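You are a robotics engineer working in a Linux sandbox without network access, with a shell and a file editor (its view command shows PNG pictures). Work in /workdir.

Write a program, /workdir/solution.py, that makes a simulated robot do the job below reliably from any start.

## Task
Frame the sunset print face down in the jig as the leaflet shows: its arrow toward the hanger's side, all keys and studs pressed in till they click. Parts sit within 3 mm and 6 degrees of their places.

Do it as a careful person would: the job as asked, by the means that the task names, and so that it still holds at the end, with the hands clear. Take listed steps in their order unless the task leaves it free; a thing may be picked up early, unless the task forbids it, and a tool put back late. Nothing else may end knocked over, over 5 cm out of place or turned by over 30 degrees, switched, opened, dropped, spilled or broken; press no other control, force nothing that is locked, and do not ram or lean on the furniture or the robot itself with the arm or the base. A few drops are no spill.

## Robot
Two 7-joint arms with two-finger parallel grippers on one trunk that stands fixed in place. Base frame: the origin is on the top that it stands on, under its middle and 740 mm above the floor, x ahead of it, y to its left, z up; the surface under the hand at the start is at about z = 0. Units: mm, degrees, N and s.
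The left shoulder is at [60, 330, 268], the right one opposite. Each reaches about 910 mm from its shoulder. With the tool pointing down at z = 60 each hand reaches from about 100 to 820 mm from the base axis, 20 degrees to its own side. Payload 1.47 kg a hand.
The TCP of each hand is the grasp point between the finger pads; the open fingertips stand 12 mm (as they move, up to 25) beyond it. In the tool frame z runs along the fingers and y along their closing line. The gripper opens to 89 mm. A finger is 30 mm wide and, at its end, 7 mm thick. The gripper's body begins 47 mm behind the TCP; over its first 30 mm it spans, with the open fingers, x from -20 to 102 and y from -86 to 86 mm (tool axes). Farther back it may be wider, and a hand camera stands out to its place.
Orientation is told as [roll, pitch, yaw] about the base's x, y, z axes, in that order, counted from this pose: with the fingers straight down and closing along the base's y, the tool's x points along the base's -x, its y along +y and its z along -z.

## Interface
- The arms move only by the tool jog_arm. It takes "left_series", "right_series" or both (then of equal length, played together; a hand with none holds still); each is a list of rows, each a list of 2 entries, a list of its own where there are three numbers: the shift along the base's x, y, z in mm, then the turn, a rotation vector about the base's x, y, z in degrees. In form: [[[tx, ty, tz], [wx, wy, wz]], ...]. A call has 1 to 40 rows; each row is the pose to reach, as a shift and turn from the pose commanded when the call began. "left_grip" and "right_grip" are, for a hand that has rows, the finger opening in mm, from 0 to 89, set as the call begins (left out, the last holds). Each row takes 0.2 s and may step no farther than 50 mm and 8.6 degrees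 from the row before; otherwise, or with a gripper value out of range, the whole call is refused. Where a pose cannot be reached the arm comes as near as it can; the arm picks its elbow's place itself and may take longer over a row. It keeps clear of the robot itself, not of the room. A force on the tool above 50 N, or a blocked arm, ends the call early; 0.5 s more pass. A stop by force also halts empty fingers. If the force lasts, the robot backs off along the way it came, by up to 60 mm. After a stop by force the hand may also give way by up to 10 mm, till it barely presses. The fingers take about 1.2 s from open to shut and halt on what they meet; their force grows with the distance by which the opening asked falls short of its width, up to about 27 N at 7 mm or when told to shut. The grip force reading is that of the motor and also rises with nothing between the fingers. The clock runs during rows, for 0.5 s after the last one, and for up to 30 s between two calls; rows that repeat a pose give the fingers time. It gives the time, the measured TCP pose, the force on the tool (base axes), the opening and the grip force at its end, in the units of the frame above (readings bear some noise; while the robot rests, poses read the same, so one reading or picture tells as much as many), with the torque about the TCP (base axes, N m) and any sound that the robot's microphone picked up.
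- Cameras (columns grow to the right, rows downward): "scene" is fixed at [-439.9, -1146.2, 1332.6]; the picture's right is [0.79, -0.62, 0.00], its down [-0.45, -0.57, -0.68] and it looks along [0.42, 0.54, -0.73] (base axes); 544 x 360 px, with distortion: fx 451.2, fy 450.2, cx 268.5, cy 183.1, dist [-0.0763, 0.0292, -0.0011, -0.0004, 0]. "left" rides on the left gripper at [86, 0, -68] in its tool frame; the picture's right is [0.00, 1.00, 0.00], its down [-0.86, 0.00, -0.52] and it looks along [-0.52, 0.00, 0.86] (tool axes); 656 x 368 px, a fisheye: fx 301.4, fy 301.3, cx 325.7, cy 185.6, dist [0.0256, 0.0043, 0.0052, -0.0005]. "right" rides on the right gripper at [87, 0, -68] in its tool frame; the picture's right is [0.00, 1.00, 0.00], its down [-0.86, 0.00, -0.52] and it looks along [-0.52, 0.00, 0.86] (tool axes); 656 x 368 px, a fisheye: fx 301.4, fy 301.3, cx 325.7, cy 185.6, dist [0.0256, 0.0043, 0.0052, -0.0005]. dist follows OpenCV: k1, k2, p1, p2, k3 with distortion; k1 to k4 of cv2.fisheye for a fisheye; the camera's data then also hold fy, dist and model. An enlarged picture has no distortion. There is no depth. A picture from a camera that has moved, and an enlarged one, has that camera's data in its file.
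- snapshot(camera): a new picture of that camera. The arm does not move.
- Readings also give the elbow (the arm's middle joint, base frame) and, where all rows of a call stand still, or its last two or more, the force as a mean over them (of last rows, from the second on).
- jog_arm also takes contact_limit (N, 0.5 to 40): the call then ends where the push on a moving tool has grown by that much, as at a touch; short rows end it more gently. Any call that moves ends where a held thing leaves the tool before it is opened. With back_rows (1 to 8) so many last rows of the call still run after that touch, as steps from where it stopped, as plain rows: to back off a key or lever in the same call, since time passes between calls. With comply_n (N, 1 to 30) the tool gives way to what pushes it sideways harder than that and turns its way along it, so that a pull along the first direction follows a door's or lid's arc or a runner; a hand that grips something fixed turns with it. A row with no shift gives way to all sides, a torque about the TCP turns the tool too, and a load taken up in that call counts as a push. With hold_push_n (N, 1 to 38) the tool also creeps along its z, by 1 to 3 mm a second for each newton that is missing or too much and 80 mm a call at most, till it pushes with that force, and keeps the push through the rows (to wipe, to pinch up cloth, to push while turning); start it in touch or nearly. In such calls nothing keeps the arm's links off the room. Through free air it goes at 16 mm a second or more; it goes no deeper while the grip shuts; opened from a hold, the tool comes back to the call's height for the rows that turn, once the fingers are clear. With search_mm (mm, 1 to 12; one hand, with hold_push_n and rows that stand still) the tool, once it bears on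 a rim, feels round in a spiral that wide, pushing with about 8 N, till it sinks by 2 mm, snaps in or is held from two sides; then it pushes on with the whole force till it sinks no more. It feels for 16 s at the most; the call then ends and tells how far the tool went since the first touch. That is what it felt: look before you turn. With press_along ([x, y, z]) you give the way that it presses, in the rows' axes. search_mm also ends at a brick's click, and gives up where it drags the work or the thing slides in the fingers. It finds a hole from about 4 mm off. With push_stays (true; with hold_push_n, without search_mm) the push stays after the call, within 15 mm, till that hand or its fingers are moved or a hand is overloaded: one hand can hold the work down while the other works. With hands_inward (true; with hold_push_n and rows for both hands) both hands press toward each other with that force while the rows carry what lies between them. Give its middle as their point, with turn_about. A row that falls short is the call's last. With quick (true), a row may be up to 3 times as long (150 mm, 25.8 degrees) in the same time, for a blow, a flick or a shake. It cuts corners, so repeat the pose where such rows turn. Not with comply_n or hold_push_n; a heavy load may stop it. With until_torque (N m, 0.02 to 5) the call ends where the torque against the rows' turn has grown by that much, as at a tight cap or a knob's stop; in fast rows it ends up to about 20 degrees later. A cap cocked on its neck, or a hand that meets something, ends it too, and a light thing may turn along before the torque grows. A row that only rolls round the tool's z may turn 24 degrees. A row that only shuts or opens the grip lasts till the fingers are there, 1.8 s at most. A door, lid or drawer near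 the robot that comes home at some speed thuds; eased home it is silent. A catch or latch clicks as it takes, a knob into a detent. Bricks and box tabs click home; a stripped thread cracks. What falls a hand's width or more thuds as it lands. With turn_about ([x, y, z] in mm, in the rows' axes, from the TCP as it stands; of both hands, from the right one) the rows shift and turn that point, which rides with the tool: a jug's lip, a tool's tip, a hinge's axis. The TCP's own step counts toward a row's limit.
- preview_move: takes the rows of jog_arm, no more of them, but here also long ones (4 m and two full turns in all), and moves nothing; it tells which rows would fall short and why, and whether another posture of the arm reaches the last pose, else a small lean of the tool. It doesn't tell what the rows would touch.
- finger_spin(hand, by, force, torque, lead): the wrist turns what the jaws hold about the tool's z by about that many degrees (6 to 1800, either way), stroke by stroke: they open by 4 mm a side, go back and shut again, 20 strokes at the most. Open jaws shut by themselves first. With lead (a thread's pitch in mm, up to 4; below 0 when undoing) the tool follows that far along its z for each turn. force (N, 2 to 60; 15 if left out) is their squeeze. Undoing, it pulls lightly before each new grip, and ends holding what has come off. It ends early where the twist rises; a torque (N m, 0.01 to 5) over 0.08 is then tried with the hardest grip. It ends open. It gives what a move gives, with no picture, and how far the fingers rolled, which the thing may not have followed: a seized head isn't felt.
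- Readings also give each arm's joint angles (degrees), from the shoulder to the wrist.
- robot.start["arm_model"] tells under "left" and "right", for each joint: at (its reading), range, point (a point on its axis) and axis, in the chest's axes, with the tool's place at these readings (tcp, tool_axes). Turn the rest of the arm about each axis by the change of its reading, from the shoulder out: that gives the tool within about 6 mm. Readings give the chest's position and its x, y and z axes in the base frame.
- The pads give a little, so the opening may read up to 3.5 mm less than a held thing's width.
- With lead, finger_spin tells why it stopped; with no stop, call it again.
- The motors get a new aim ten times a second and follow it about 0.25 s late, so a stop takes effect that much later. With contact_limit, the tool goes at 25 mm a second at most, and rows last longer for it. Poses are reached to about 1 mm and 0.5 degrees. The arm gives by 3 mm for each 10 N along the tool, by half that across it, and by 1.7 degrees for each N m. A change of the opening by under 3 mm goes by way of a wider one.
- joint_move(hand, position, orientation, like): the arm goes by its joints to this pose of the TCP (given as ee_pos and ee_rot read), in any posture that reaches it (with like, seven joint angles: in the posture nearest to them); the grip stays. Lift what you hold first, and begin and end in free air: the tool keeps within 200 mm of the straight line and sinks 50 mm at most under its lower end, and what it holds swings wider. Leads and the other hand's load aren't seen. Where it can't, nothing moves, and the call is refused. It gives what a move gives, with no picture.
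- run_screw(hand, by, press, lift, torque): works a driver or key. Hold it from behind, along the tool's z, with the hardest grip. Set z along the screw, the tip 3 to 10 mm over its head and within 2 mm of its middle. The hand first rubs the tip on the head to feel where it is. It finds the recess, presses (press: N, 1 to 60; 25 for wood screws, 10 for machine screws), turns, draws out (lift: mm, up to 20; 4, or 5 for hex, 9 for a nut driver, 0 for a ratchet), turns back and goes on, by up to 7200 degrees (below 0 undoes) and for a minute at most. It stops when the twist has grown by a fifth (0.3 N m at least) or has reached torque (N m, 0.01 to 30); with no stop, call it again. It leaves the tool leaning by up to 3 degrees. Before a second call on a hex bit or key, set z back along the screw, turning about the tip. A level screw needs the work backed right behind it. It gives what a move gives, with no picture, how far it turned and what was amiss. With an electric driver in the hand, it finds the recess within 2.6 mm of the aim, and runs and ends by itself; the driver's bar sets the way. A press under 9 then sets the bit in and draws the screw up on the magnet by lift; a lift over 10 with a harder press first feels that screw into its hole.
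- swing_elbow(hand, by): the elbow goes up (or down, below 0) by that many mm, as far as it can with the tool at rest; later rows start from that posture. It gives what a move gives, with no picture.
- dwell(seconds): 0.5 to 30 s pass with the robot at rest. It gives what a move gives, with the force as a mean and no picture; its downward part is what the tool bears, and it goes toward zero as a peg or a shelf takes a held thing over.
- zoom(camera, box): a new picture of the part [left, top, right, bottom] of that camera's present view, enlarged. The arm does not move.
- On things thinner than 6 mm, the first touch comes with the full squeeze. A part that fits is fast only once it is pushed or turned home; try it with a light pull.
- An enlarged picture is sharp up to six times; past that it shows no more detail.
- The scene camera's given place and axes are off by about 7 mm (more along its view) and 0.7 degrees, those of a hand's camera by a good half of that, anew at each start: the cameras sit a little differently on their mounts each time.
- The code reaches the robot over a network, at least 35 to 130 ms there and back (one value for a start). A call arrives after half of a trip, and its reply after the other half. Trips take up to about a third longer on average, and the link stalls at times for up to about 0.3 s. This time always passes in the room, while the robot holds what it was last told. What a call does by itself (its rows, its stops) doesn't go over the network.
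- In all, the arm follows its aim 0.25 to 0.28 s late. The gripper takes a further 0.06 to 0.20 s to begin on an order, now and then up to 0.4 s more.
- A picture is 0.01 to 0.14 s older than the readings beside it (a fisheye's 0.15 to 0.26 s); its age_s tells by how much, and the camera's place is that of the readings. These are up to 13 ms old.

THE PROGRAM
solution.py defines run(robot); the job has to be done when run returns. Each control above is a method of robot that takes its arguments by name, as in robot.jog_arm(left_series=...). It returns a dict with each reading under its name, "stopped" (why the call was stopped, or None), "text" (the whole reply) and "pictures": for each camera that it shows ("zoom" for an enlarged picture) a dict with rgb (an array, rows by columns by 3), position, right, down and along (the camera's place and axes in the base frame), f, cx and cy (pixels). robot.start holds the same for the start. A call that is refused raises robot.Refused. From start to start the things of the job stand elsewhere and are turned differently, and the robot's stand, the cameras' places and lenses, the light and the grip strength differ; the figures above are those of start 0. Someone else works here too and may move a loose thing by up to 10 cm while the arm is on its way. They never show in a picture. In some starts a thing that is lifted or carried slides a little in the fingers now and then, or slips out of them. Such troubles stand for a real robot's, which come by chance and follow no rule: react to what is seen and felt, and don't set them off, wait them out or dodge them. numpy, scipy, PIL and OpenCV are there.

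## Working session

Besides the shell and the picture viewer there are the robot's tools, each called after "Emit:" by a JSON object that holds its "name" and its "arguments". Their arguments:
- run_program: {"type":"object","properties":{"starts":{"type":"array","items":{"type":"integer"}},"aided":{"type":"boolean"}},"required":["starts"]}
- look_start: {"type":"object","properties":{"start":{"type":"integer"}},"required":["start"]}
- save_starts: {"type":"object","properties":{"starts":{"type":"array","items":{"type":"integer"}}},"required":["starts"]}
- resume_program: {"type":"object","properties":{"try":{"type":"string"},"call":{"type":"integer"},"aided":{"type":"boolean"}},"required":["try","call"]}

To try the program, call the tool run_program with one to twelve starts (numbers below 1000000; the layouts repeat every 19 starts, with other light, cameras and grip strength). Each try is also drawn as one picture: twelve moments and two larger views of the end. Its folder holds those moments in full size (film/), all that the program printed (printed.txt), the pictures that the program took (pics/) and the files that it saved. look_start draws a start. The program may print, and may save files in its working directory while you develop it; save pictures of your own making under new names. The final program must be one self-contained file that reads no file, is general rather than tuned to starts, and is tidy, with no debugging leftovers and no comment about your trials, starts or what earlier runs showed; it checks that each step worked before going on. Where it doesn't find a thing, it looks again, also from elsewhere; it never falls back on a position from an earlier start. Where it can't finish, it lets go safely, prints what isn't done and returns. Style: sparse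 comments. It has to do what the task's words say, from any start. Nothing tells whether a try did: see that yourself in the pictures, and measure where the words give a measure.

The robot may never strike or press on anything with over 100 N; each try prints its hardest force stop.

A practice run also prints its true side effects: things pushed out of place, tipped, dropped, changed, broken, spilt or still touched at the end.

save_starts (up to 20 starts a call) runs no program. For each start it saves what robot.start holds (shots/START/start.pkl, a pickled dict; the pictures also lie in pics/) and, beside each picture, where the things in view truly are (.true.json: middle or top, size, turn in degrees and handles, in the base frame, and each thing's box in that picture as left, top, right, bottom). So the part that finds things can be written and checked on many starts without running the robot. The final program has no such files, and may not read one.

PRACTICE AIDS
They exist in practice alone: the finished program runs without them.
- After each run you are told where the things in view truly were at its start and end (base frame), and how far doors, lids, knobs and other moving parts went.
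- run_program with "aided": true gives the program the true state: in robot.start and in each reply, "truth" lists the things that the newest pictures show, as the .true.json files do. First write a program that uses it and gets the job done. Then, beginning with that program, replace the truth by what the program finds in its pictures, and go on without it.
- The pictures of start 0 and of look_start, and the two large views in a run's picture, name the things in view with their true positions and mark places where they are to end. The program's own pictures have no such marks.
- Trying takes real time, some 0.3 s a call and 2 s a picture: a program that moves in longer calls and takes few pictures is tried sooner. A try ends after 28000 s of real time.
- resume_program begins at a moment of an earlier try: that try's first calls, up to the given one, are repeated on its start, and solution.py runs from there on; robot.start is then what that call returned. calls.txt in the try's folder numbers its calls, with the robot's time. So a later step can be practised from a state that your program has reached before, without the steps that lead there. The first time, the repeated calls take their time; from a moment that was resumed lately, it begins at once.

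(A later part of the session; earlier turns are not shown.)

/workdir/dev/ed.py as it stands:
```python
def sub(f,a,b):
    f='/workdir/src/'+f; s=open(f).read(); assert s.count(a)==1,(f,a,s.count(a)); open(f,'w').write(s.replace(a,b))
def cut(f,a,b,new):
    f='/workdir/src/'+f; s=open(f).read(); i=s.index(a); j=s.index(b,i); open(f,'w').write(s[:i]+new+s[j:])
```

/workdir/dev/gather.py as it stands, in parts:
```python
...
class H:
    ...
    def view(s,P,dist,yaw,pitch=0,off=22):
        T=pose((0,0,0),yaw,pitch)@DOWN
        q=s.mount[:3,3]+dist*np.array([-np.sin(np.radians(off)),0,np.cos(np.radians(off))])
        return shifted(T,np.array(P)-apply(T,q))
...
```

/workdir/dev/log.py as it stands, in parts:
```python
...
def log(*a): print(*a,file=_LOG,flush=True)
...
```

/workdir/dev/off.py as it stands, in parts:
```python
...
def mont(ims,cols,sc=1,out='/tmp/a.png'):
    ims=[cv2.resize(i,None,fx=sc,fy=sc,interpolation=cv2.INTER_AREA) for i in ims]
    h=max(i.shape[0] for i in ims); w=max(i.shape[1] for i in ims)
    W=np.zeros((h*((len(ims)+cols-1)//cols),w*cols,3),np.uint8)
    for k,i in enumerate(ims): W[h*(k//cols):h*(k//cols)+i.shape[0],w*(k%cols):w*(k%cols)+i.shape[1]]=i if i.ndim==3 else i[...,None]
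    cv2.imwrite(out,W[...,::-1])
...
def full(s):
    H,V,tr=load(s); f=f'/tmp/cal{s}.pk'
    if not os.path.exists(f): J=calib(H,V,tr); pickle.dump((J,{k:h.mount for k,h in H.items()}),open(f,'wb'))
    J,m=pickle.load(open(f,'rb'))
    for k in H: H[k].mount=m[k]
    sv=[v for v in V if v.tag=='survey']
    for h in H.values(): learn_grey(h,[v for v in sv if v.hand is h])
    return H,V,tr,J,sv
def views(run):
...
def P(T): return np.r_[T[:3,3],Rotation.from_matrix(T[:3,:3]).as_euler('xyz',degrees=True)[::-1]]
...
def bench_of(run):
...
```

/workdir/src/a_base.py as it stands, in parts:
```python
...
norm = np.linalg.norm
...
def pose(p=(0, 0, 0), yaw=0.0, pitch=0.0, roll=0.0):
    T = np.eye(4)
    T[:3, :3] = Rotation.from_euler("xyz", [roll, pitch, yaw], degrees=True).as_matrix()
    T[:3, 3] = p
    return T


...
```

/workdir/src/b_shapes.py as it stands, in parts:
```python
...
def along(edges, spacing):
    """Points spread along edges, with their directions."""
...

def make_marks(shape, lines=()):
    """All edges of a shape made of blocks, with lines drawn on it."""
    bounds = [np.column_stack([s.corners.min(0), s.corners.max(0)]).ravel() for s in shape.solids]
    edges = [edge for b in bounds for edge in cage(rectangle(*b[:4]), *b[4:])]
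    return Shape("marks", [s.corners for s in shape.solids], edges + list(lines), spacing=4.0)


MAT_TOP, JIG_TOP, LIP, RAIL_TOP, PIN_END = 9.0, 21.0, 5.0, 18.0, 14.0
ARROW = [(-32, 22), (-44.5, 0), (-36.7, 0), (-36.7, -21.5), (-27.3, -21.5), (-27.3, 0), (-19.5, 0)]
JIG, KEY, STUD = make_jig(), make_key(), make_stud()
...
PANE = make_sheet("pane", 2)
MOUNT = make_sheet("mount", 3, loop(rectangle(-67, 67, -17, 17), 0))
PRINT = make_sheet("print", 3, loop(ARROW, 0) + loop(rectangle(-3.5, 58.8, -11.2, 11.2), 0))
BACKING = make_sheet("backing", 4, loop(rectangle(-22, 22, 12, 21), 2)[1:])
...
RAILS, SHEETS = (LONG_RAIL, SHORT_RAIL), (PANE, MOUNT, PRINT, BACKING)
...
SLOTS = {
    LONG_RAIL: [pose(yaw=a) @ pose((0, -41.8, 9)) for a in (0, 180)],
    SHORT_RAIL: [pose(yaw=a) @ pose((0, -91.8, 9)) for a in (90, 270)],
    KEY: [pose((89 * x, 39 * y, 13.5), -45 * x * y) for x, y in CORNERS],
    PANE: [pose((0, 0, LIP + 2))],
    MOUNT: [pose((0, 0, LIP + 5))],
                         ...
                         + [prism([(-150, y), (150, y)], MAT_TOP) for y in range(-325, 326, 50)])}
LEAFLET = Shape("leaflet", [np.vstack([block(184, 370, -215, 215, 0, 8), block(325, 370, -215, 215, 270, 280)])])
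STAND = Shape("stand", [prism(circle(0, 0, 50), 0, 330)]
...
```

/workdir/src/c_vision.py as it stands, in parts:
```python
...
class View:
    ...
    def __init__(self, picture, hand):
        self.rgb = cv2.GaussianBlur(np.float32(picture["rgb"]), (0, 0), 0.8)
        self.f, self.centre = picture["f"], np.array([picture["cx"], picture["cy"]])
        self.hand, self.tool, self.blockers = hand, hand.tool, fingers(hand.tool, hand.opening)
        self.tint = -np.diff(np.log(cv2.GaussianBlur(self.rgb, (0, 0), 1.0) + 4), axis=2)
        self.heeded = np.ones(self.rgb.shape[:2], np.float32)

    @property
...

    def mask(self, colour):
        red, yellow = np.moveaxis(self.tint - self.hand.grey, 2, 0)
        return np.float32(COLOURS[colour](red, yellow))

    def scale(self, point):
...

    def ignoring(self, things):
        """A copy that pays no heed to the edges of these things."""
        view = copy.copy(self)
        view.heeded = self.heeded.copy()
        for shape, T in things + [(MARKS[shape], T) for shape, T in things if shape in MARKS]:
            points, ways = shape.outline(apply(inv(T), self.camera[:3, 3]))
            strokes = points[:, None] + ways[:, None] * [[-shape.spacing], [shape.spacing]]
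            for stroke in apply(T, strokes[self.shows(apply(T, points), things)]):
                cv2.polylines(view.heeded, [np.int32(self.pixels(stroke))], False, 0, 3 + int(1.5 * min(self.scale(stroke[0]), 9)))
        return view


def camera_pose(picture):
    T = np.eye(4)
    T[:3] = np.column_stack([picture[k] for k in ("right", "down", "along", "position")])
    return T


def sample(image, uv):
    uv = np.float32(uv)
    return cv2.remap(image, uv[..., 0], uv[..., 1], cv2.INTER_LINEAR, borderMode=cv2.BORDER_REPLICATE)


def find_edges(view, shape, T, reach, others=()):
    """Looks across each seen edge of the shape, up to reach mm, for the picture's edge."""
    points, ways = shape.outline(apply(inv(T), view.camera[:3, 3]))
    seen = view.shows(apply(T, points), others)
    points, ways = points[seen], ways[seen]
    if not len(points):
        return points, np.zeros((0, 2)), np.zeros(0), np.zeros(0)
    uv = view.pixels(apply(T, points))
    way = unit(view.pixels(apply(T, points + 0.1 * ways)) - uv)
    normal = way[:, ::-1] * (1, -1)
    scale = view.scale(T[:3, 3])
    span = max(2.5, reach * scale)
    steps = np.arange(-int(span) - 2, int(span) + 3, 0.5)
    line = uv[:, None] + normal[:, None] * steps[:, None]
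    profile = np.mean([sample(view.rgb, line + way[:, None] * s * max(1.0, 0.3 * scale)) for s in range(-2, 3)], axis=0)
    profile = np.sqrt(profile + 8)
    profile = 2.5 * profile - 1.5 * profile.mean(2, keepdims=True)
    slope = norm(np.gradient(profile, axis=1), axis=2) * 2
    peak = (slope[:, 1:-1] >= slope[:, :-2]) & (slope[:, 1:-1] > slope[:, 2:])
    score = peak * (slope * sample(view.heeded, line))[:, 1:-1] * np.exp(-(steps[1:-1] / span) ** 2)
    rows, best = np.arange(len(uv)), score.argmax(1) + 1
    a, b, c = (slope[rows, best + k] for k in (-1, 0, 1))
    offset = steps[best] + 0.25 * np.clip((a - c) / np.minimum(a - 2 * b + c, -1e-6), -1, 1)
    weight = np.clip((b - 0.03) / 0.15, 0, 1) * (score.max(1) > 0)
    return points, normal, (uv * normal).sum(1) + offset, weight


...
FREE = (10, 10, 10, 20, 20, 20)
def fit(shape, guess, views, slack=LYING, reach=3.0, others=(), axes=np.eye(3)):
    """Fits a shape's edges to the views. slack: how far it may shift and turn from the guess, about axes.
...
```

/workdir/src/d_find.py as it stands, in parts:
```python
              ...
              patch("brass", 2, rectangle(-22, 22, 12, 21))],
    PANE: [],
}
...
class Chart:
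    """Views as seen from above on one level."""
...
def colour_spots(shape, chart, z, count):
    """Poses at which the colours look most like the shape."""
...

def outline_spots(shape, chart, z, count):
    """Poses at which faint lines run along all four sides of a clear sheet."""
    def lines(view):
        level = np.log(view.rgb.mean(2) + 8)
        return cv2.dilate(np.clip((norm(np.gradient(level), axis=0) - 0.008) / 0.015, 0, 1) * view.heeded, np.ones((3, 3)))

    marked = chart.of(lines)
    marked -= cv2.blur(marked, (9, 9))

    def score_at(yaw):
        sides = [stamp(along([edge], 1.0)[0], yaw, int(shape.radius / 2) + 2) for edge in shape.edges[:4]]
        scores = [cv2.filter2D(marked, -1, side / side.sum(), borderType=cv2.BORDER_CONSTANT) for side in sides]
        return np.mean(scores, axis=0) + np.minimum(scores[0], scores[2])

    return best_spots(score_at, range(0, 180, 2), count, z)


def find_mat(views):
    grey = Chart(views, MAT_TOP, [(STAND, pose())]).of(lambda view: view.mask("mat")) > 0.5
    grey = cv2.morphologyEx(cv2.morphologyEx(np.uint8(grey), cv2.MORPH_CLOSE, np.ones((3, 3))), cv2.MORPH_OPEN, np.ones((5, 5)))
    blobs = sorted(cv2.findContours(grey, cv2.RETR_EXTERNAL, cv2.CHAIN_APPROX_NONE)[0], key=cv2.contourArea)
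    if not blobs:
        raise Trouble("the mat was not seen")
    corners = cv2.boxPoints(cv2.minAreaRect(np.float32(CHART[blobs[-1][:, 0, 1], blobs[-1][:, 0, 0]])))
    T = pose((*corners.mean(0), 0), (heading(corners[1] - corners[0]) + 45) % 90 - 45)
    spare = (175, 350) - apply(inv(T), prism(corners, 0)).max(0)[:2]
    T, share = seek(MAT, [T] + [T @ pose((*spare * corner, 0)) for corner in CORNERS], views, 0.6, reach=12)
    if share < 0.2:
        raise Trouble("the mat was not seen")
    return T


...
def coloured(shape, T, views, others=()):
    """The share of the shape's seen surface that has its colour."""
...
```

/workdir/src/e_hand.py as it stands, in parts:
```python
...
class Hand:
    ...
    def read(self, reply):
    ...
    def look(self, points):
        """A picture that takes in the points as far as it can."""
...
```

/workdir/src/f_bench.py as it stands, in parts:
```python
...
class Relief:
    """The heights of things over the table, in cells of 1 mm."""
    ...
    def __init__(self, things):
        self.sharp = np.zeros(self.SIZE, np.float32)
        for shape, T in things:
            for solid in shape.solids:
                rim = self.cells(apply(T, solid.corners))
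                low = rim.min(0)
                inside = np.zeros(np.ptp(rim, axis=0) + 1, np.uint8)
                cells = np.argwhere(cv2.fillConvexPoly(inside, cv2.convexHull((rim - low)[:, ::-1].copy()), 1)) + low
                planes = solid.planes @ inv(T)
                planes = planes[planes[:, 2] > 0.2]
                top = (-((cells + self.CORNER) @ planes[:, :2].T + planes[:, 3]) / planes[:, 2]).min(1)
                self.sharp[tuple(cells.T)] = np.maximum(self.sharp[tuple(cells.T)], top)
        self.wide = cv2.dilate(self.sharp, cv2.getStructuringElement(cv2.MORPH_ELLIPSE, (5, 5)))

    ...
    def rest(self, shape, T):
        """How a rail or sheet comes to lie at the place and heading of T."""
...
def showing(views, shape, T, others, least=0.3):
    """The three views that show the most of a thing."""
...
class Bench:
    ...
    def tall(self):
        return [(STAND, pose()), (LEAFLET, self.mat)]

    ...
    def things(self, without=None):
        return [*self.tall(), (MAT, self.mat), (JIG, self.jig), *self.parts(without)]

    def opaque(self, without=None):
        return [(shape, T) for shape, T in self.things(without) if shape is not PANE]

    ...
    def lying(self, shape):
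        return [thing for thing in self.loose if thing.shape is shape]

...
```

```bash
cd /workdir && cat > /tmp/t6.py <<'E'
exec(open('dev/off.py').read())
V=views('017_start113')
print([V[i].raw.shape for i in (57,58,59,60,61)])
mont([V[i].raw for i in (57,58,60,61)],2,0.8)
E
OMP_NUM_THREADS=1 python3 /tmp/t6.py; sed -n 500,560p runs/017_start113/log.txt | cut -c1-200 | grep -v preview
```

```text
[(656, 656, 3), (656, 656, 3), (656, 656, 3), (656, 656, 3), (656, 656, 3)]
   #388 t650 r n1 d[ 0.4  0.  -0.1]  -> [303.3,311.5,35.7] [0.1,9.0,-90.2] F[0.3,0.8,0.6] M[-0.01,0.0,0.04] o72.7 g0.0 J[60,50,11,78,-7,44,-18] 
   #389 t652 r n1 d[0. 0. 0.] {'right_grip': 0.0} -> [302.9,311.5,35.4] [0.1,8.9,-90.2] F[0.3,0.2,0.3] M[-0.01,0.0,0.01] o56.2 g20.6 J[60,50,11,78,-7,44,-18] 
   #390 t653 r n2 d[0. 0. 0.]  -> [302.9,311.5,35.4] [0.1,8.9,-90.2] F[-0.4,0.1,-0.2] M[-0.02,0.05,-0.01] o56.2 g20.9 J[60,50,11,78,-7,44,-18] 
   #391 zoom v56 
=recheck <pane [303.3 314.8 18.9 -90. -0. 0. ] s1 f1> [v56] -> [0.64 [303.42 315.07 18.85 -90.06 -0.03 0.03]]
=in_fingers v56 -> [[ 0.83 0.06 18.21 179.9 9.08 -180. ] 0.97]
   #392 t655 r n6 d[ 0.  0. 20.]  -> [303.3,311.2,55.3] [0.1,8.9,-90.2] F[1.0,-0.2,0.2] M[-0.01,0.03,0.01] o56.2 g20.6 J[60,48,11,78,-7,46,-18] 
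   #394 t658 r n18 d[ 107.9 -247.2   26.4]  -> [405.6,81.7,84.4] [0.2,1.5,-89.9] F[0.6,-0.6,0.5] M[0.08,0.11,0.0] o0.1 g17.2 J[41,23,9,113,-4,43,-38] stopped in row 12 (right hand): the held thing lef
!! step Slip a part slipped out of the fingers
RECOVER
   #395 t660 r n6 d[ 0.  0. 35.]  -> [403.0,83.7,119.6] [0.2,1.7,-89.6] F[-0.4,-1.5,-0.4] M[-0.01,-0.01,0.02] o0.1 g17.3 J[41,19,10,112,-3,48,-38] 
LOOK_ROUND [405.7 82.4 59.4]
   #397 t664 r n12 d[-3.4 17.2 96.2] {'right_grip': 89.0} -> [400.1,100.5,215.5] [-0.2,0.2,-74.6] F[-0.4,-0.2,0.1] M[0.02,0.0,0.01] o88.8 g0.0 J[40,16,13,99,-4,65,-51] 
   #398 zoom v57 
   #400 t670 r n23 d[ 25.6 -19.1  -0. ]  -> [425.5,81.7,216.3] [0.0,0.1,175.2] F[0.1,0.1,0.1] M[0.0,0.0,0.03] o88.8 g0.0 J[47,16,2,99,0,65,54] 
   #401 zoom v58 
=fit jig [v57 v58] [ 0.19  0.94  0.02  0.03  0.   -0.02] 0.90
=recheck <stud [ 418.7 -239.9 23. 2. -0. -0. ] s1 f0> [v57] -> [0.66 [ 420.53 -242.75 23. 2. 0. -0. ]]
=recheck <stud [ 525.2 -240.2 14. -3.3 -0. -0. ] s1 f0> [v57] -> [0.63 [ 527.08 -242.59 14. -3.35 -0. -0. ]]
=review [v57 v58] -> [<pane [377. 161.4 42.8 0.2 0. -0. ] s1 f0> <stud [ 420.5 -242.7 23. 0.9 0. 0. ] s1 f0> <stud [ 527.1 -242.6 14. -0.4 -0. 0. ] s1 f0>]
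PICK <pane [377. 161.4 42.8 0.2 0. -0. ] s1 f0>
   #402 t682 r n1 d[0. 0. 0.] {'right_grip': 72.4} -> [425.4,81.8,216.3] [0.0,0.1,175.2] F[-0.1,-0.3,-0.2] M[0.04,0.0,0.0] o71.9 g0.1 J[47,16,2,99,0,65,54] 
=choose_plan -> Plan(c2.3 right w56.4 m8.0 tip[ 0. 0. -3.] Goal([411.7 63.4 48.8 90. -8. 0. ] slot) put[412. 61. 67. -90. 8. -0.])
   #405 t685 r n13 d[ -48.2   79.7 -109.3]  -> [377.0,161.5,106.8] [-0.1,0.4,-179.7] F[-0.7,-0.6,-0.8] M[0.04,-0.02,0.03] o71.9 g0.1 J[55,29,2,98,-2,52,58] 
   #406 zoom v59 
=recheck <pane [377. 161.4 42.8 0.2 0. -0. ] s1 f1> [v59] -> [0.29 [376.26 160.65 42.85 -0.47 0.01 -0.03]]
!! pick Trouble the pane is not as it was
RECOVER
   #407 t687 r n6 d[ 0.  0. 35.]  -> [377.6,160.8,141.1] [-0.1,0.4,-179.7] F[0.5,-0.3,-0.8] M[-0.01,0.02,-0.01] o71.9 g0.0 J[55,26,3,96,-2,57,58] 
LOOK_ROUND [377.2 161.5 81.8]
   #408 t692 r n23 d[-147.  -741.5  138.5]  -> [230.9,-579.8,281.4] [0.1,0.2,150.4] F[-0.6,-0.3,-0.1] M[0.01,-0.01,0.01] o71.9 g0.0 J[6,-53,-42,137,-33,88,8] 
   #410 t700 l n27 d[ 150.9 -442.6  -60.6] {'left_grip': 89.0} -> [382.7,137.5,217.8] [0.0,0.4,97.0] F[0.6,-0.1,-0.9] M[0.01,-0.03,0.0] o88.6 g0.1 J[13,-18,16,136,6,61,-57] 
   #411 zoom v60 
   #413 t705 l n23 d[17.7 35.9  0. ]  -> [400.6,173.0,219.1] [0.1,0.2,-152.8] F[-0.6,-0.3,-0.7] M[0.01,0.0,0.0] o88.6 g0.0 J[-7,-20,29,136,11,62,43] 
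   #414 zoom v61 
=fit jig [v60 v61] [ 0.37  0.66 -0.01  0.01  0.   -0.03] 0.80
=recheck <backing [391.2 314.8 20.9 -90. -0. 0. ] s1 f0> [v60 v61] -> [0.89 [391.08 314.83 20.9 -90.03 -0.02 0.02]]
=recheck <mount [479.5 314.7 19.9 -90.1 -0. 0. ] s1 f0> [v60] -> [0.93 [478.77 314.71 19.94 -90.03 -0.02 0.02]]
=recheck <pane [377. 161.4 42.8 0.2 0. -0. ] s0 f1> [v61 v60] -> [0.38 [378.52 163.23 42.84 -0.03 0.01 -0.03]]
=review [v60 v61] -> [<pane [333.2 -74.3 26.6 90.3 -2.3 -25.7] s0 f0>]
INSPECT <pane [333.2 -74.3 26.6 90.3 -2.3 -25.7] s0 f0>
   #416 t717 l n16 d[ -60.4 -246.9  -39. ]  -> [340.0,-74.1,181.0] [0.2,0.2,179.2] F[-0.5,0.3,-0.1] M[-0.04,0.0,-0.03] o88.6 g0.0 J[9,10,48,117,-9,57,61] 
   #417 zoom v62 
   #419 t722 l n23 d[-5.5 -5.2 -0. ]  -> [334.2,-79.3,179.4] [-0.1,0.4,69.3] F[0.5,0.5,0.1] M[0.0,0.01,0.04] o88.6 g0.0 J[-5,16,66,116,-17,58,-42] 
   #420 zoom v63 
=review [v62 v63] -> [<pane [148.2 -23.1 5. 85.1 -4.4 -13.6] s0 f0>]
!! inspect Trouble the pane is not where it was
RECOVER
   #421 t728 l n6 d[ 0.  0. 35.]  -> [334.3,-79.1,214.3] [-0.1,0.4,69.3] F[-0.2,0.7,-0.9] M[0.01,0.0,-0.02] o88.6 g0.0 J[-8,12,68,113,-12,62,-45] 
LOOK_ROUND [334.2 -79.5 154.4]
   #423 t731 l n10 d[ -6.7 -23.7   4. ]  -> [327.6,-103.5,218.7] [-0.1,0.4,68.8] F[-0.9,0.5,0.8] M[-0.01,0.0,0.01] o88.6 g0.2 J[-2,17,66,109,-17,65,-41] 
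```

View /tmp/a.png

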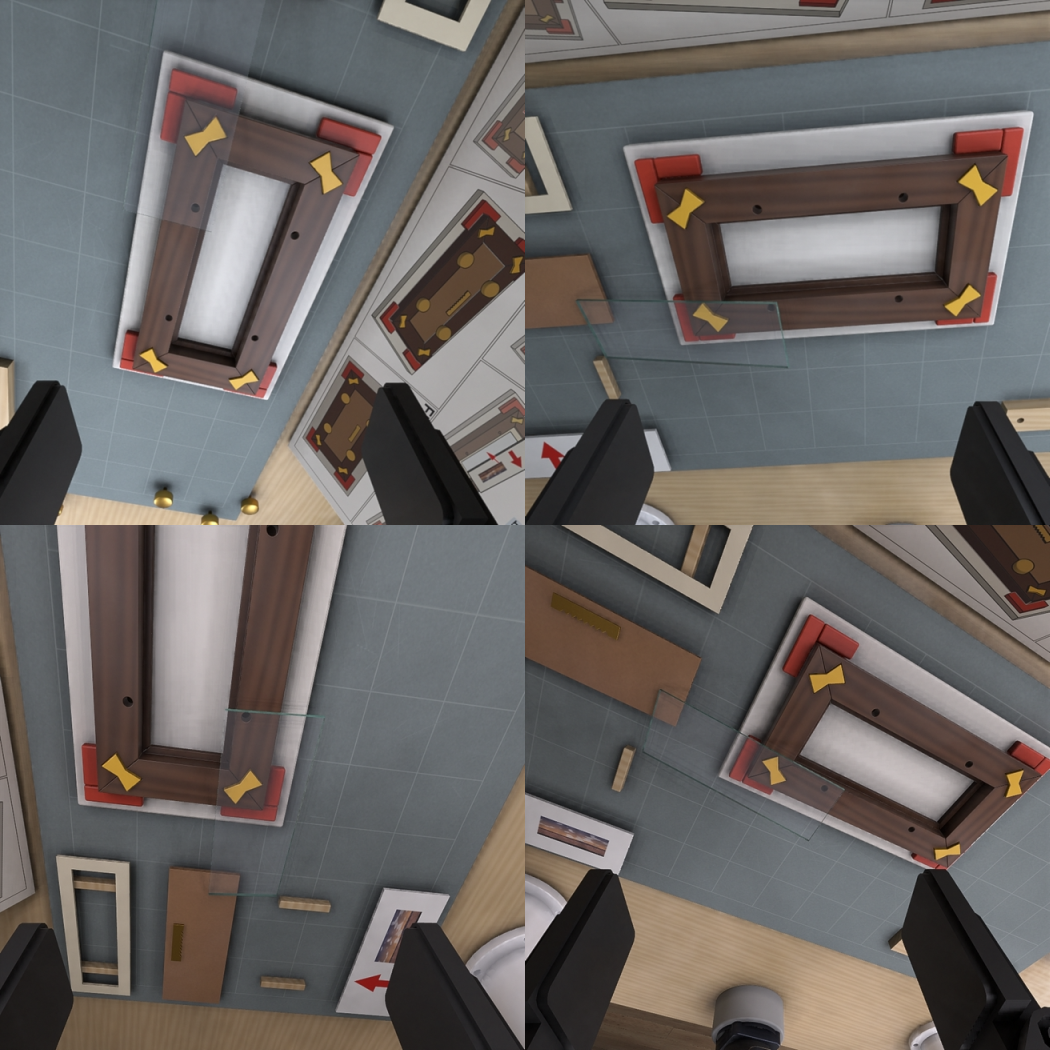

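```bash
cd /workdir && cat > /tmp/t6.py <<'E'
exec(open('dev/off.py').read())
import time
print(cv2.__version__)
b=bench_of('017_start113'); V=views('017_start113')
b.mat=pose((347,65,0)); b.jig=pose((411.7,65.3,21),-90)
b.loose=[t for t in b.loose if t.shape in (MOUNT,PRINT,BACKING,STUD)]; b.fitted=[(s,T) for s in (*RAILS,KEY) for T in SLOTS[s]]
vs=[V[i].ignoring(b.opaque()) for i in (57,58,60,61)]
def ridge(view):
    level=np.log(view.rgb+8)
    level=2.5*level-1.5*level.mean(2,keepdims=True)
    fine=level-cv2.GaussianBlur(level,(0,0),2)
    out=[]
    for a in range(0,180,6):
        k=np.zeros((25,25),np.float32); d=np.array([np.cos(np.radians(a)),np.sin(np.radians(a))])
        X=np.dstack(np.meshgrid(np.arange(25)-12,np.arange(25)-12))
        k=np.float32(np.exp(-(X@d/9)**2-(X@(d[::-1]*(1,-1))/0.8)**2)); k/=k.sum()
        out.append(norm(cv2.filter2D(fine,-1,k),axis=2))
    out=np.array(out)
    return out.max(0)-out.mean(0)*2,out.argmax(0)
ims=[]
for v in vs:
    t=time.time(); m,o=ridge(v); print(time.time()-t,np.percentile(m,[50,80,90]))
    hsv=np.uint8(np.dstack([o*6,np.full(o.shape,200),np.clip(m/0.02,0,1)*255*(0.25+0.75*v.heeded)]))
    ims.append(cv2.cvtColor(hsv,cv2.COLOR_HSV2RGB))
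mont(ims,2,0.8)
E
OMP_NUM_THREADS=1 python3 /tmp/t6.py
```

```text
4.12.0
2.1265664100646973 [0.   0.02 0.04]
1.9140191078186035 [0.   0.02 0.04]
1.9170081615447998 [0.   0.01 0.04]
2.0684757232666016 [0.   0.02 0.05]
```

View /tmp/a.png

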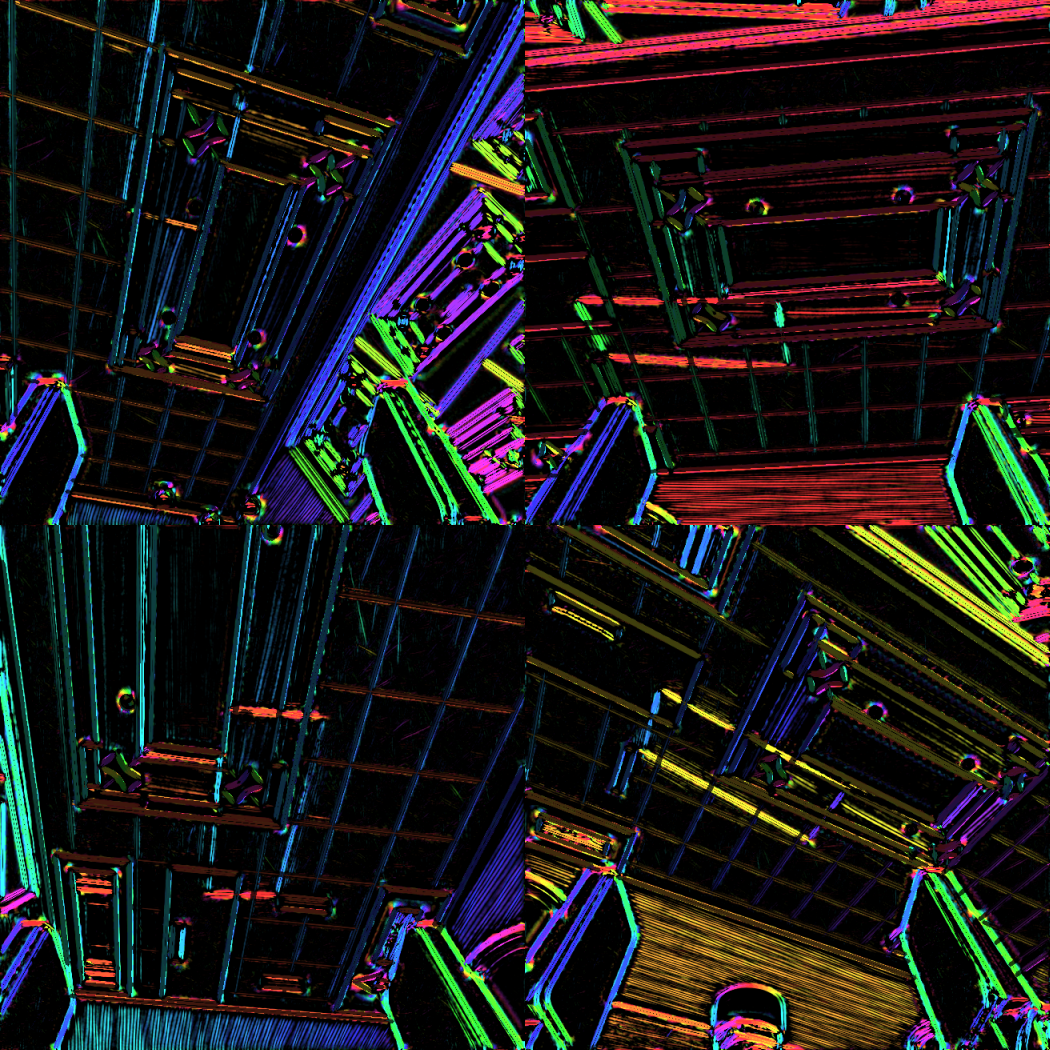

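```bash
cd /workdir && cat > /tmp/t6.py <<'E'
exec(open('dev/off.py').read())
import time
V=views('017_start113')
vs=[V[i] for i in (57,58,60,61)]
ims=[]
for v in vs:
    L=np.log(v.rgb+8)
    g=L[...,1]-0.4*L[...,0]-0.6*L[...,2]
    g=cv2.GaussianBlur(g,(0,0),0.8)
    top=cv2.morphologyEx(g,cv2.MORPH_TOPHAT,np.ones((9,9)))
    ims.append(np.uint8(np.clip(g/0.1*255+100,0,255)))
mont(ims,2,0.8)
E
OMP_NUM_THREADS=1 python3 /tmp/t6.py
```

```text
(no output)
```

View /tmp/a.png

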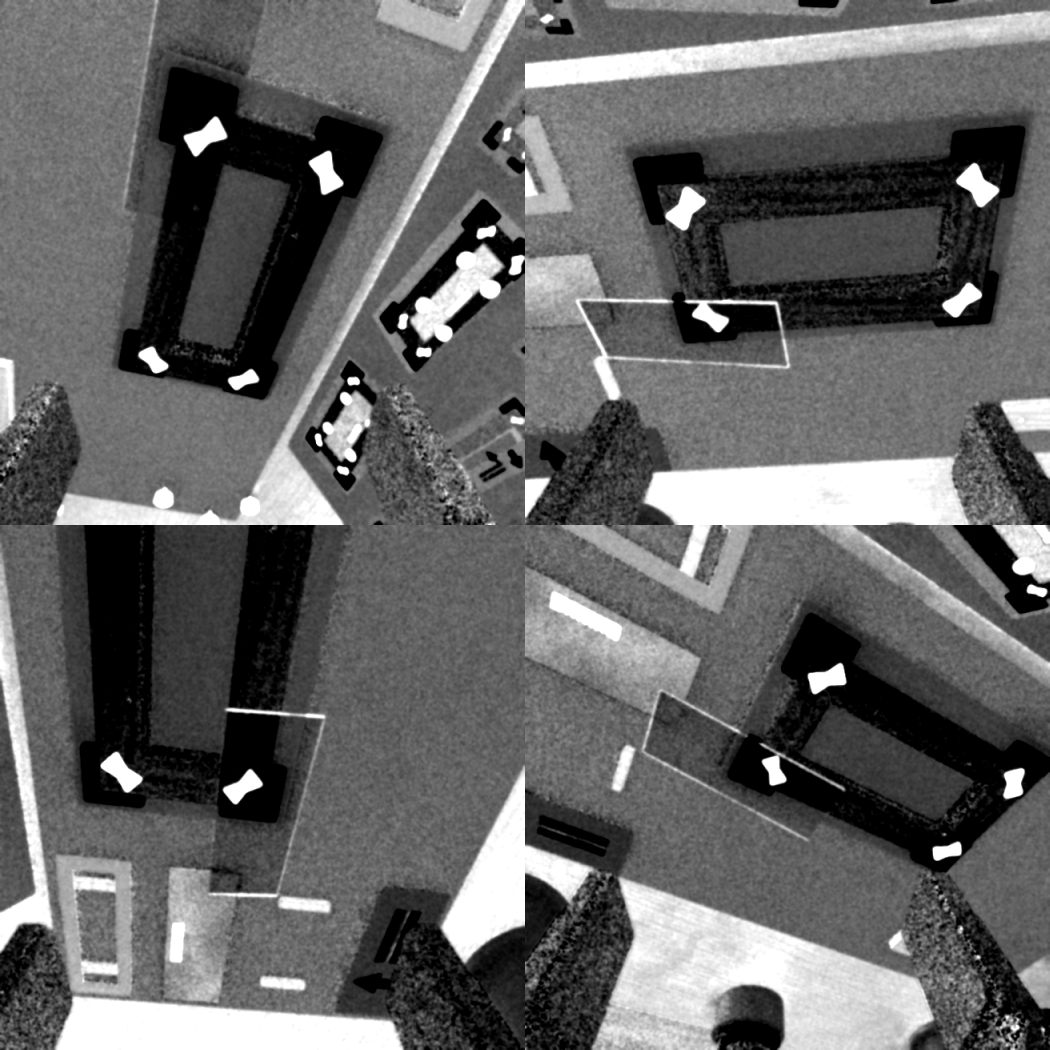

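```bash
cd /workdir && cat > /tmp/t6.py <<'E'
exec(open('dev/off.py').read())
import time
def glass(v):
    g=cv2.GaussianBlur(np.sqrt(v.rgb+8)@np.float32([-0.4,1,-0.6]),(0,0),0.8)
    top=cv2.morphologyEx(g,cv2.MORPH_TOPHAT,cv2.getStructuringElement(cv2.MORPH_ELLIPSE,(9,9)))
    n=np.percentile(top,80)
    print(round(n,3),end=' ')
    return np.clip((top-1.5*n)/(2*n),0,1)
ims=[]
V=views('017_start113')
vs=[V[i] for i in (57,58,60,61)]
for run in ('017_start96','017_start97','017_start99','017_start101','017_start104'):
    V=views(run); b=bench_of(run); p=b.lying(PANE)[0]
    s=showing([V[i] for i in range(8)],PANE,p.T,b.opaque()); vs+=s[-1:]
for v in vs: ims.append(np.uint8(glass(v)*255))
mont(ims,3,0.6)
E
OMP_NUM_THREADS=1 python3 /tmp/t6.py
```

```text
0.022 0.022 0.023 0.024 0.021 0.021 0.019 0.022 0.023 
```

View /tmp/a.png

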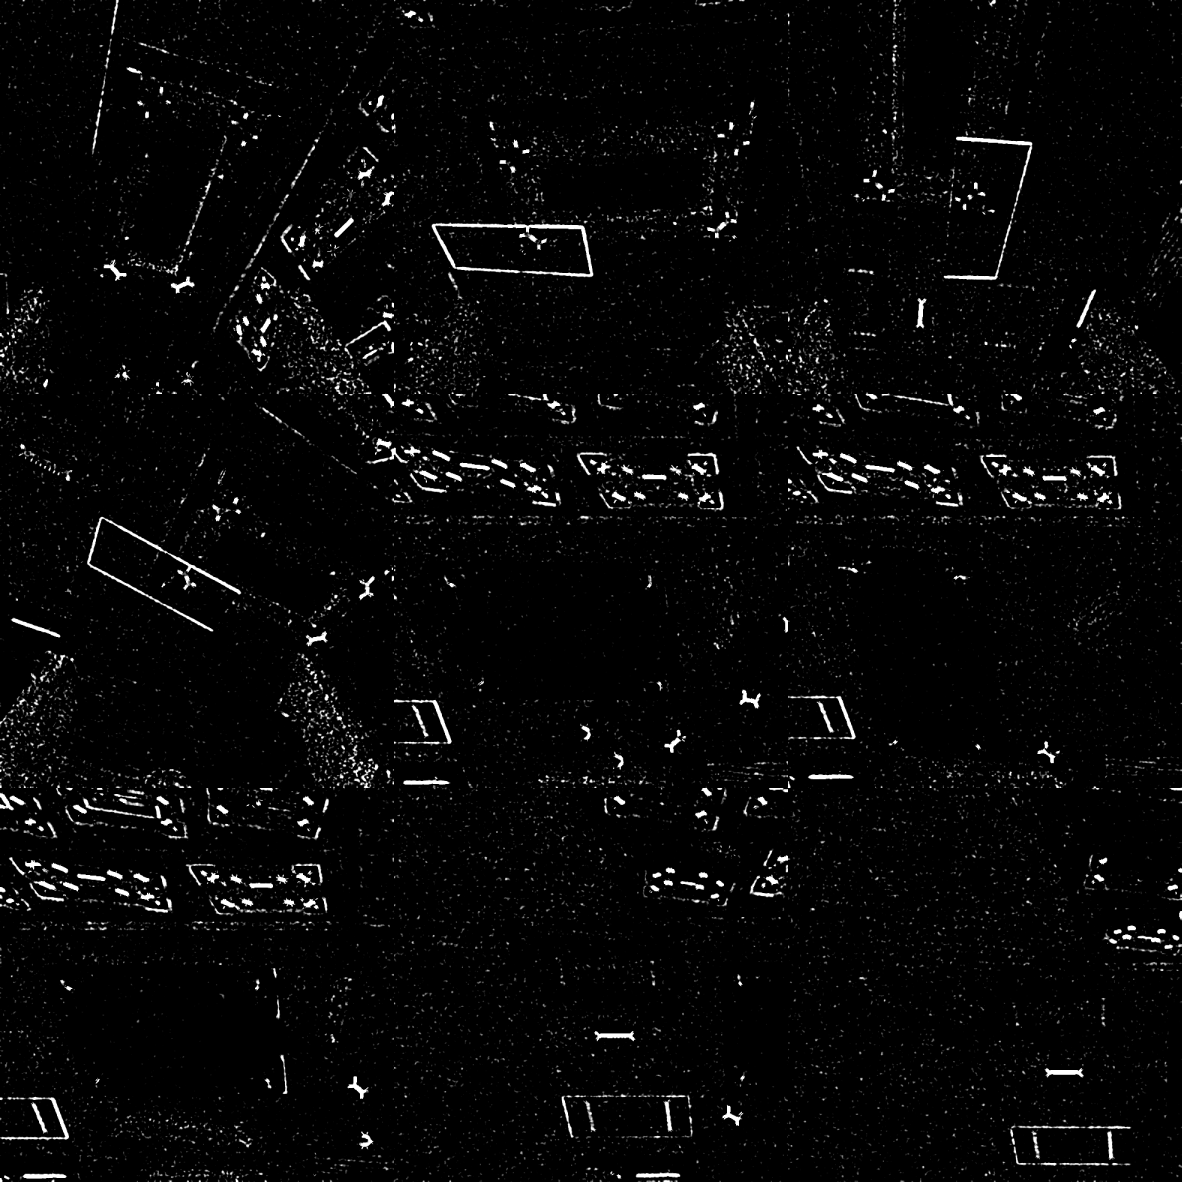

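```bash
cd /workdir && cp -r src /tmp/src_bak1 && cat > /tmp/e.py <<'E'
exec(open('/workdir/dev/ed.py').read())
cut('b_shapes.py','def make_marks','MAT_TOP, JIG_TOP','')
cut('b_shapes.py','MARKS = ','LEAFLET = ','')
sub('c_vision.py','        self.heeded = np.ones(self.rgb.shape[:2], np.float32)\n','')
cut('c_vision.py','    def ignoring','def camera_pose','''    @functools.cached_property
    def glass(self):
        """A copy that shows only thin green lines, which is how the edges of glass look."""
        green = cv2.GaussianBlur(np.sqrt(self.rgb + 8) @ np.float32([-0.4, 1, -0.6]), (0, 0), 0.8)
        ridge = cv2.morphologyEx(green, cv2.MORPH_TOPHAT, disc(11))
        lines = np.uint8(ridge > 1.7 * np.percentile(ridge, 80))
        _, labels, boxes, _ = cv2.connectedComponentsWithStats(lines)
        lines = np.float32(lines * (boxes[:, 2:4].max(1) > 25)[labels])
        view = copy.copy(self)
        view.rgb = cv2.GaussianBlur(np.dstack([100 * lines] * 3), (0, 0), 0.8)
        return view


def disc(size):
    return cv2.getStructuringElement(cv2.MORPH_ELLIPSE, (size, size))


''')
sub('c_vision.py','''    def mask(self, colour):
''','''    def mask(self, colour):
        if colour == "glass":
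            return cv2.dilate(np.float32(self.glass.rgb[..., 0] > 40), disc(7))
''')
sub('c_vision.py','(slope * sample(view.heeded, line))[:, 1:-1]','slope[:, 1:-1]')
sub('d_find.py','    PANE: [],','    PANE: [("glass", along(PANE.edges[:4], 1.0)[0] - (0, 0, 1))],')
cut('d_find.py','def outline_spots','def find_mat','')
sub('f_bench.py','cv2.getStructuringElement(cv2.MORPH_ELLIPSE, (5, 5))','disc(5)')
E
python3 /tmp/e.py; cat > /tmp/t6.py <<'E'
exec(open('dev/off.py').read())
import time
b=bench_of('017_start113'); V=views('017_start113')
b.mat=pose((347,65,0)); b.jig=pose((411.7,65.3,21),-90)
b.loose=[t for t in b.loose if t.shape in (MOUNT,PRINT,BACKING,STUD)]; b.fitted=[(s,T) for s in (*RAILS,KEY) for T in SLOTS[s]]
rel=Relief(b.things())
for ids in ((57,58),(60,61)):
  vs=[V[i] for i in ids]
  for z in (12,26,40):
    t=time.time(); sp=colour_spots(PANE,Chart(vs,z,b.tall()),z,4); print(ids,z,round(time.time()-t,1))
    for g in sp:
        t=time.time(); r=rel.rest(PANE,g); T,s=fit(PANE,r,[v.glass for v in vs],FREE,12,b.opaque()); T2,s2=fit(PANE,T,vs,FREE,1.5,b.opaque())
        print('  ',P(r).round(),P(T).round(1),round(s,2),P(T2).round(1),round(s2,2),round(coloured(PANE,T2,vs,b.opaque()),2),round(time.time()-t,1))
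E
OMP_NUM_THREADS=1 python3 /tmp/t6.py
```

```text
(57, 58) 12 1.5
   [340. 184.  31.  84.  -3. -32.] [339.2 184.7  24.8  85.1   3.9 -28.5] 0.28 [338.6 183.5  25.5  84.9   4.  -28.3] 0.4 0.34 0.2
   [342. 204.  32.  84.  -3. -32.] [344.5 202.6  32.4  81.4  -5.  -28.9] 0.1 [344.9 203.8  32.9  81.   -2.9 -30.4] 0.29 0.25 0.2
   [338. 164.  29.  84.   0. -35.] [336.3 167.   25.9  75.   -8.2 -30.2] 0.2 [336.2 168.4  26.2  75.6  -7.7 -29.2] 0.41 0.3 0.2
   [344. 228.  29.  84.   7. -13.] [350.7 230.   27.6  85.4   4.4 -14.8] 0.19 [351.6 229.4  27.9  85.    4.3 -16.4] 0.28 0.29 0.2
(57, 58) 26 1.4
   [350. 176.  35.  84.   0. -38.] [355.7 178.   43.5  91.   11.6 -23. ] 0.29 [357.3 178.8  46.   88.9   9.  -22.2] 0.45 0.48 0.2
   [352. 196.  34.  84.   1. -39.] [356.  180.9  43.1  90.7  11.1 -22.9] 0.26 [357.3 179.6  45.7  89.1   9.2 -22.2] 0.43 0.48 0.2
   [346. 156.  33.  84.  -1. -39.] [353.8 157.8  45.   89.1   1.5 -29.3] 0.12 [353.8 156.7  44.5  88.7   0.8 -31.7] 0.3 0.26 0.2
   [354. 228.  31.  84.   6. -24.] [360.6 228.9  31.7  88.2   8.5 -10.4] 0.28 [358.7 228.5  28.7  91.4  12.   -6.1] 0.61 0.52 0.2
(57, 58) 40 1.5
   [358. 164.  42.  84.   0. -21.] [359.2 171.7  40.5  89.    9.2 -10. ] 0.34 [359.1 174.2  39.   89.5   9.4  -6.3] 0.67 0.61 0.2
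   [360. 184.  38.  84.  11.  -4.] [360.6 180.2  41.4  89.5  12.4  -5.5] 0.34 [359.9 179.   40.5  91.5  12.3  -3.6] 0.85 0.7 0.2
   [362. 204.  36.  84.   9.  -4.] [360.5 205.9  35.   89.7  14.   -5.8] 0.22 [359.2 207.1  33.5  91.5  13.6  -4.8] 0.61 0.52 0.2
   [356. 144.  41.  84.  -5. -42.] [354.9 148.9  43.4  87.9  -6.3 -30.8] 0.13 [353.9 149.5  42.3  88.1  -6.3 -32.4] 0.37 0.25 0.2
(60, 61) 12 1.4
   [350. 184.  34.  88.   1. -40.] [353.7 179.9  38.2  89.3   8.5 -25.6] 0.28 [354.  180.1  38.7  88.    6.5 -23.5] 0.41 0.51 0.2
   [350. 208.  32.  88.   9. -18.] [355.6 206.2  25.8  94.3  21.3  -4.3] 0.43 [359.  210.5  30.3  91.5  12.8  -5.6] 0.67 0.58 0.2
   [348. 160.  34.  88.   0. -41.] [352.5 164.1  43.   87.6   5.2 -30.8] 0.23 [353.  163.4  46.7  87.2   4.7 -31.8] 0.38 0.41 0.2
   [352. 228.  30.  84.   6. -22.] [359.  226.   28.6  90.8  11.2  -9.9] 0.37 [358.7 226.1  27.2  91.4  11.9  -5.5] 0.65 0.57 0.2
(60, 61) 26 1.4
   [354. 174.  38.  88.   5. -38.] [354.5 177.5  41.6  89.6  10.2 -26.8] 0.25 [355.8 177.1  43.7  89.8   9.2 -25. ] 0.44 0.56 0.2
   [352. 154.  37.  88.   0. -38.] [354.2 161.3  43.3  86.    2.3 -27. ] 0.22 [354.3 161.2  42.1  84.7   0.3 -23.1] 0.37 0.4 0.2
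   [354. 196.  35.  88.  10. -21.] [359.4 185.1  36.3  91.2  11.8 -10.1] 0.48 [359.7 184.5  35.7  91.5  12.3  -4.9] 0.71 0.68 0.2
   [356. 216.  33.  88.   8. -22.] [358.9 218.7  29.7  91.   11.7  -9.9] 0.38 [358.9 217.9  29.   91.4  11.7  -5.4] 0.65 0.55 0.2
(60, 61) 40 1.5
   [360. 172.  41.  88.  13.  -4.] [359.9 176.6  39.4  89.8  13.1  -5.1] 0.42 [359.8 178.2  36.9  91.4  12.2  -4.5] 0.76 0.81 0.2
   [358. 152.  42.  88.   0. -21.] [360.9 159.1  45.7  88.4   2.7  -9.9] 0.38 [360.5 159.7  42.1  89.2   4.9  -4.7] 0.52 0.56 0.2
   [360. 194.  37.  88.  10.  -3.] [359.  192.9  32.9  91.1  17.4  -3.4] 0.38 [359.4 192.2  33.3  91.6  14.2  -2.9] 0.68 0.64 0.2
   [358. 130.  42.  88.   0. -21.] [360.3 131.4  47.3  90.7  10.7 -10.3] 0.35 [359.5 130.8  43.1  90.2   9.8  -2.6] 0.56 0.44 0.3
```

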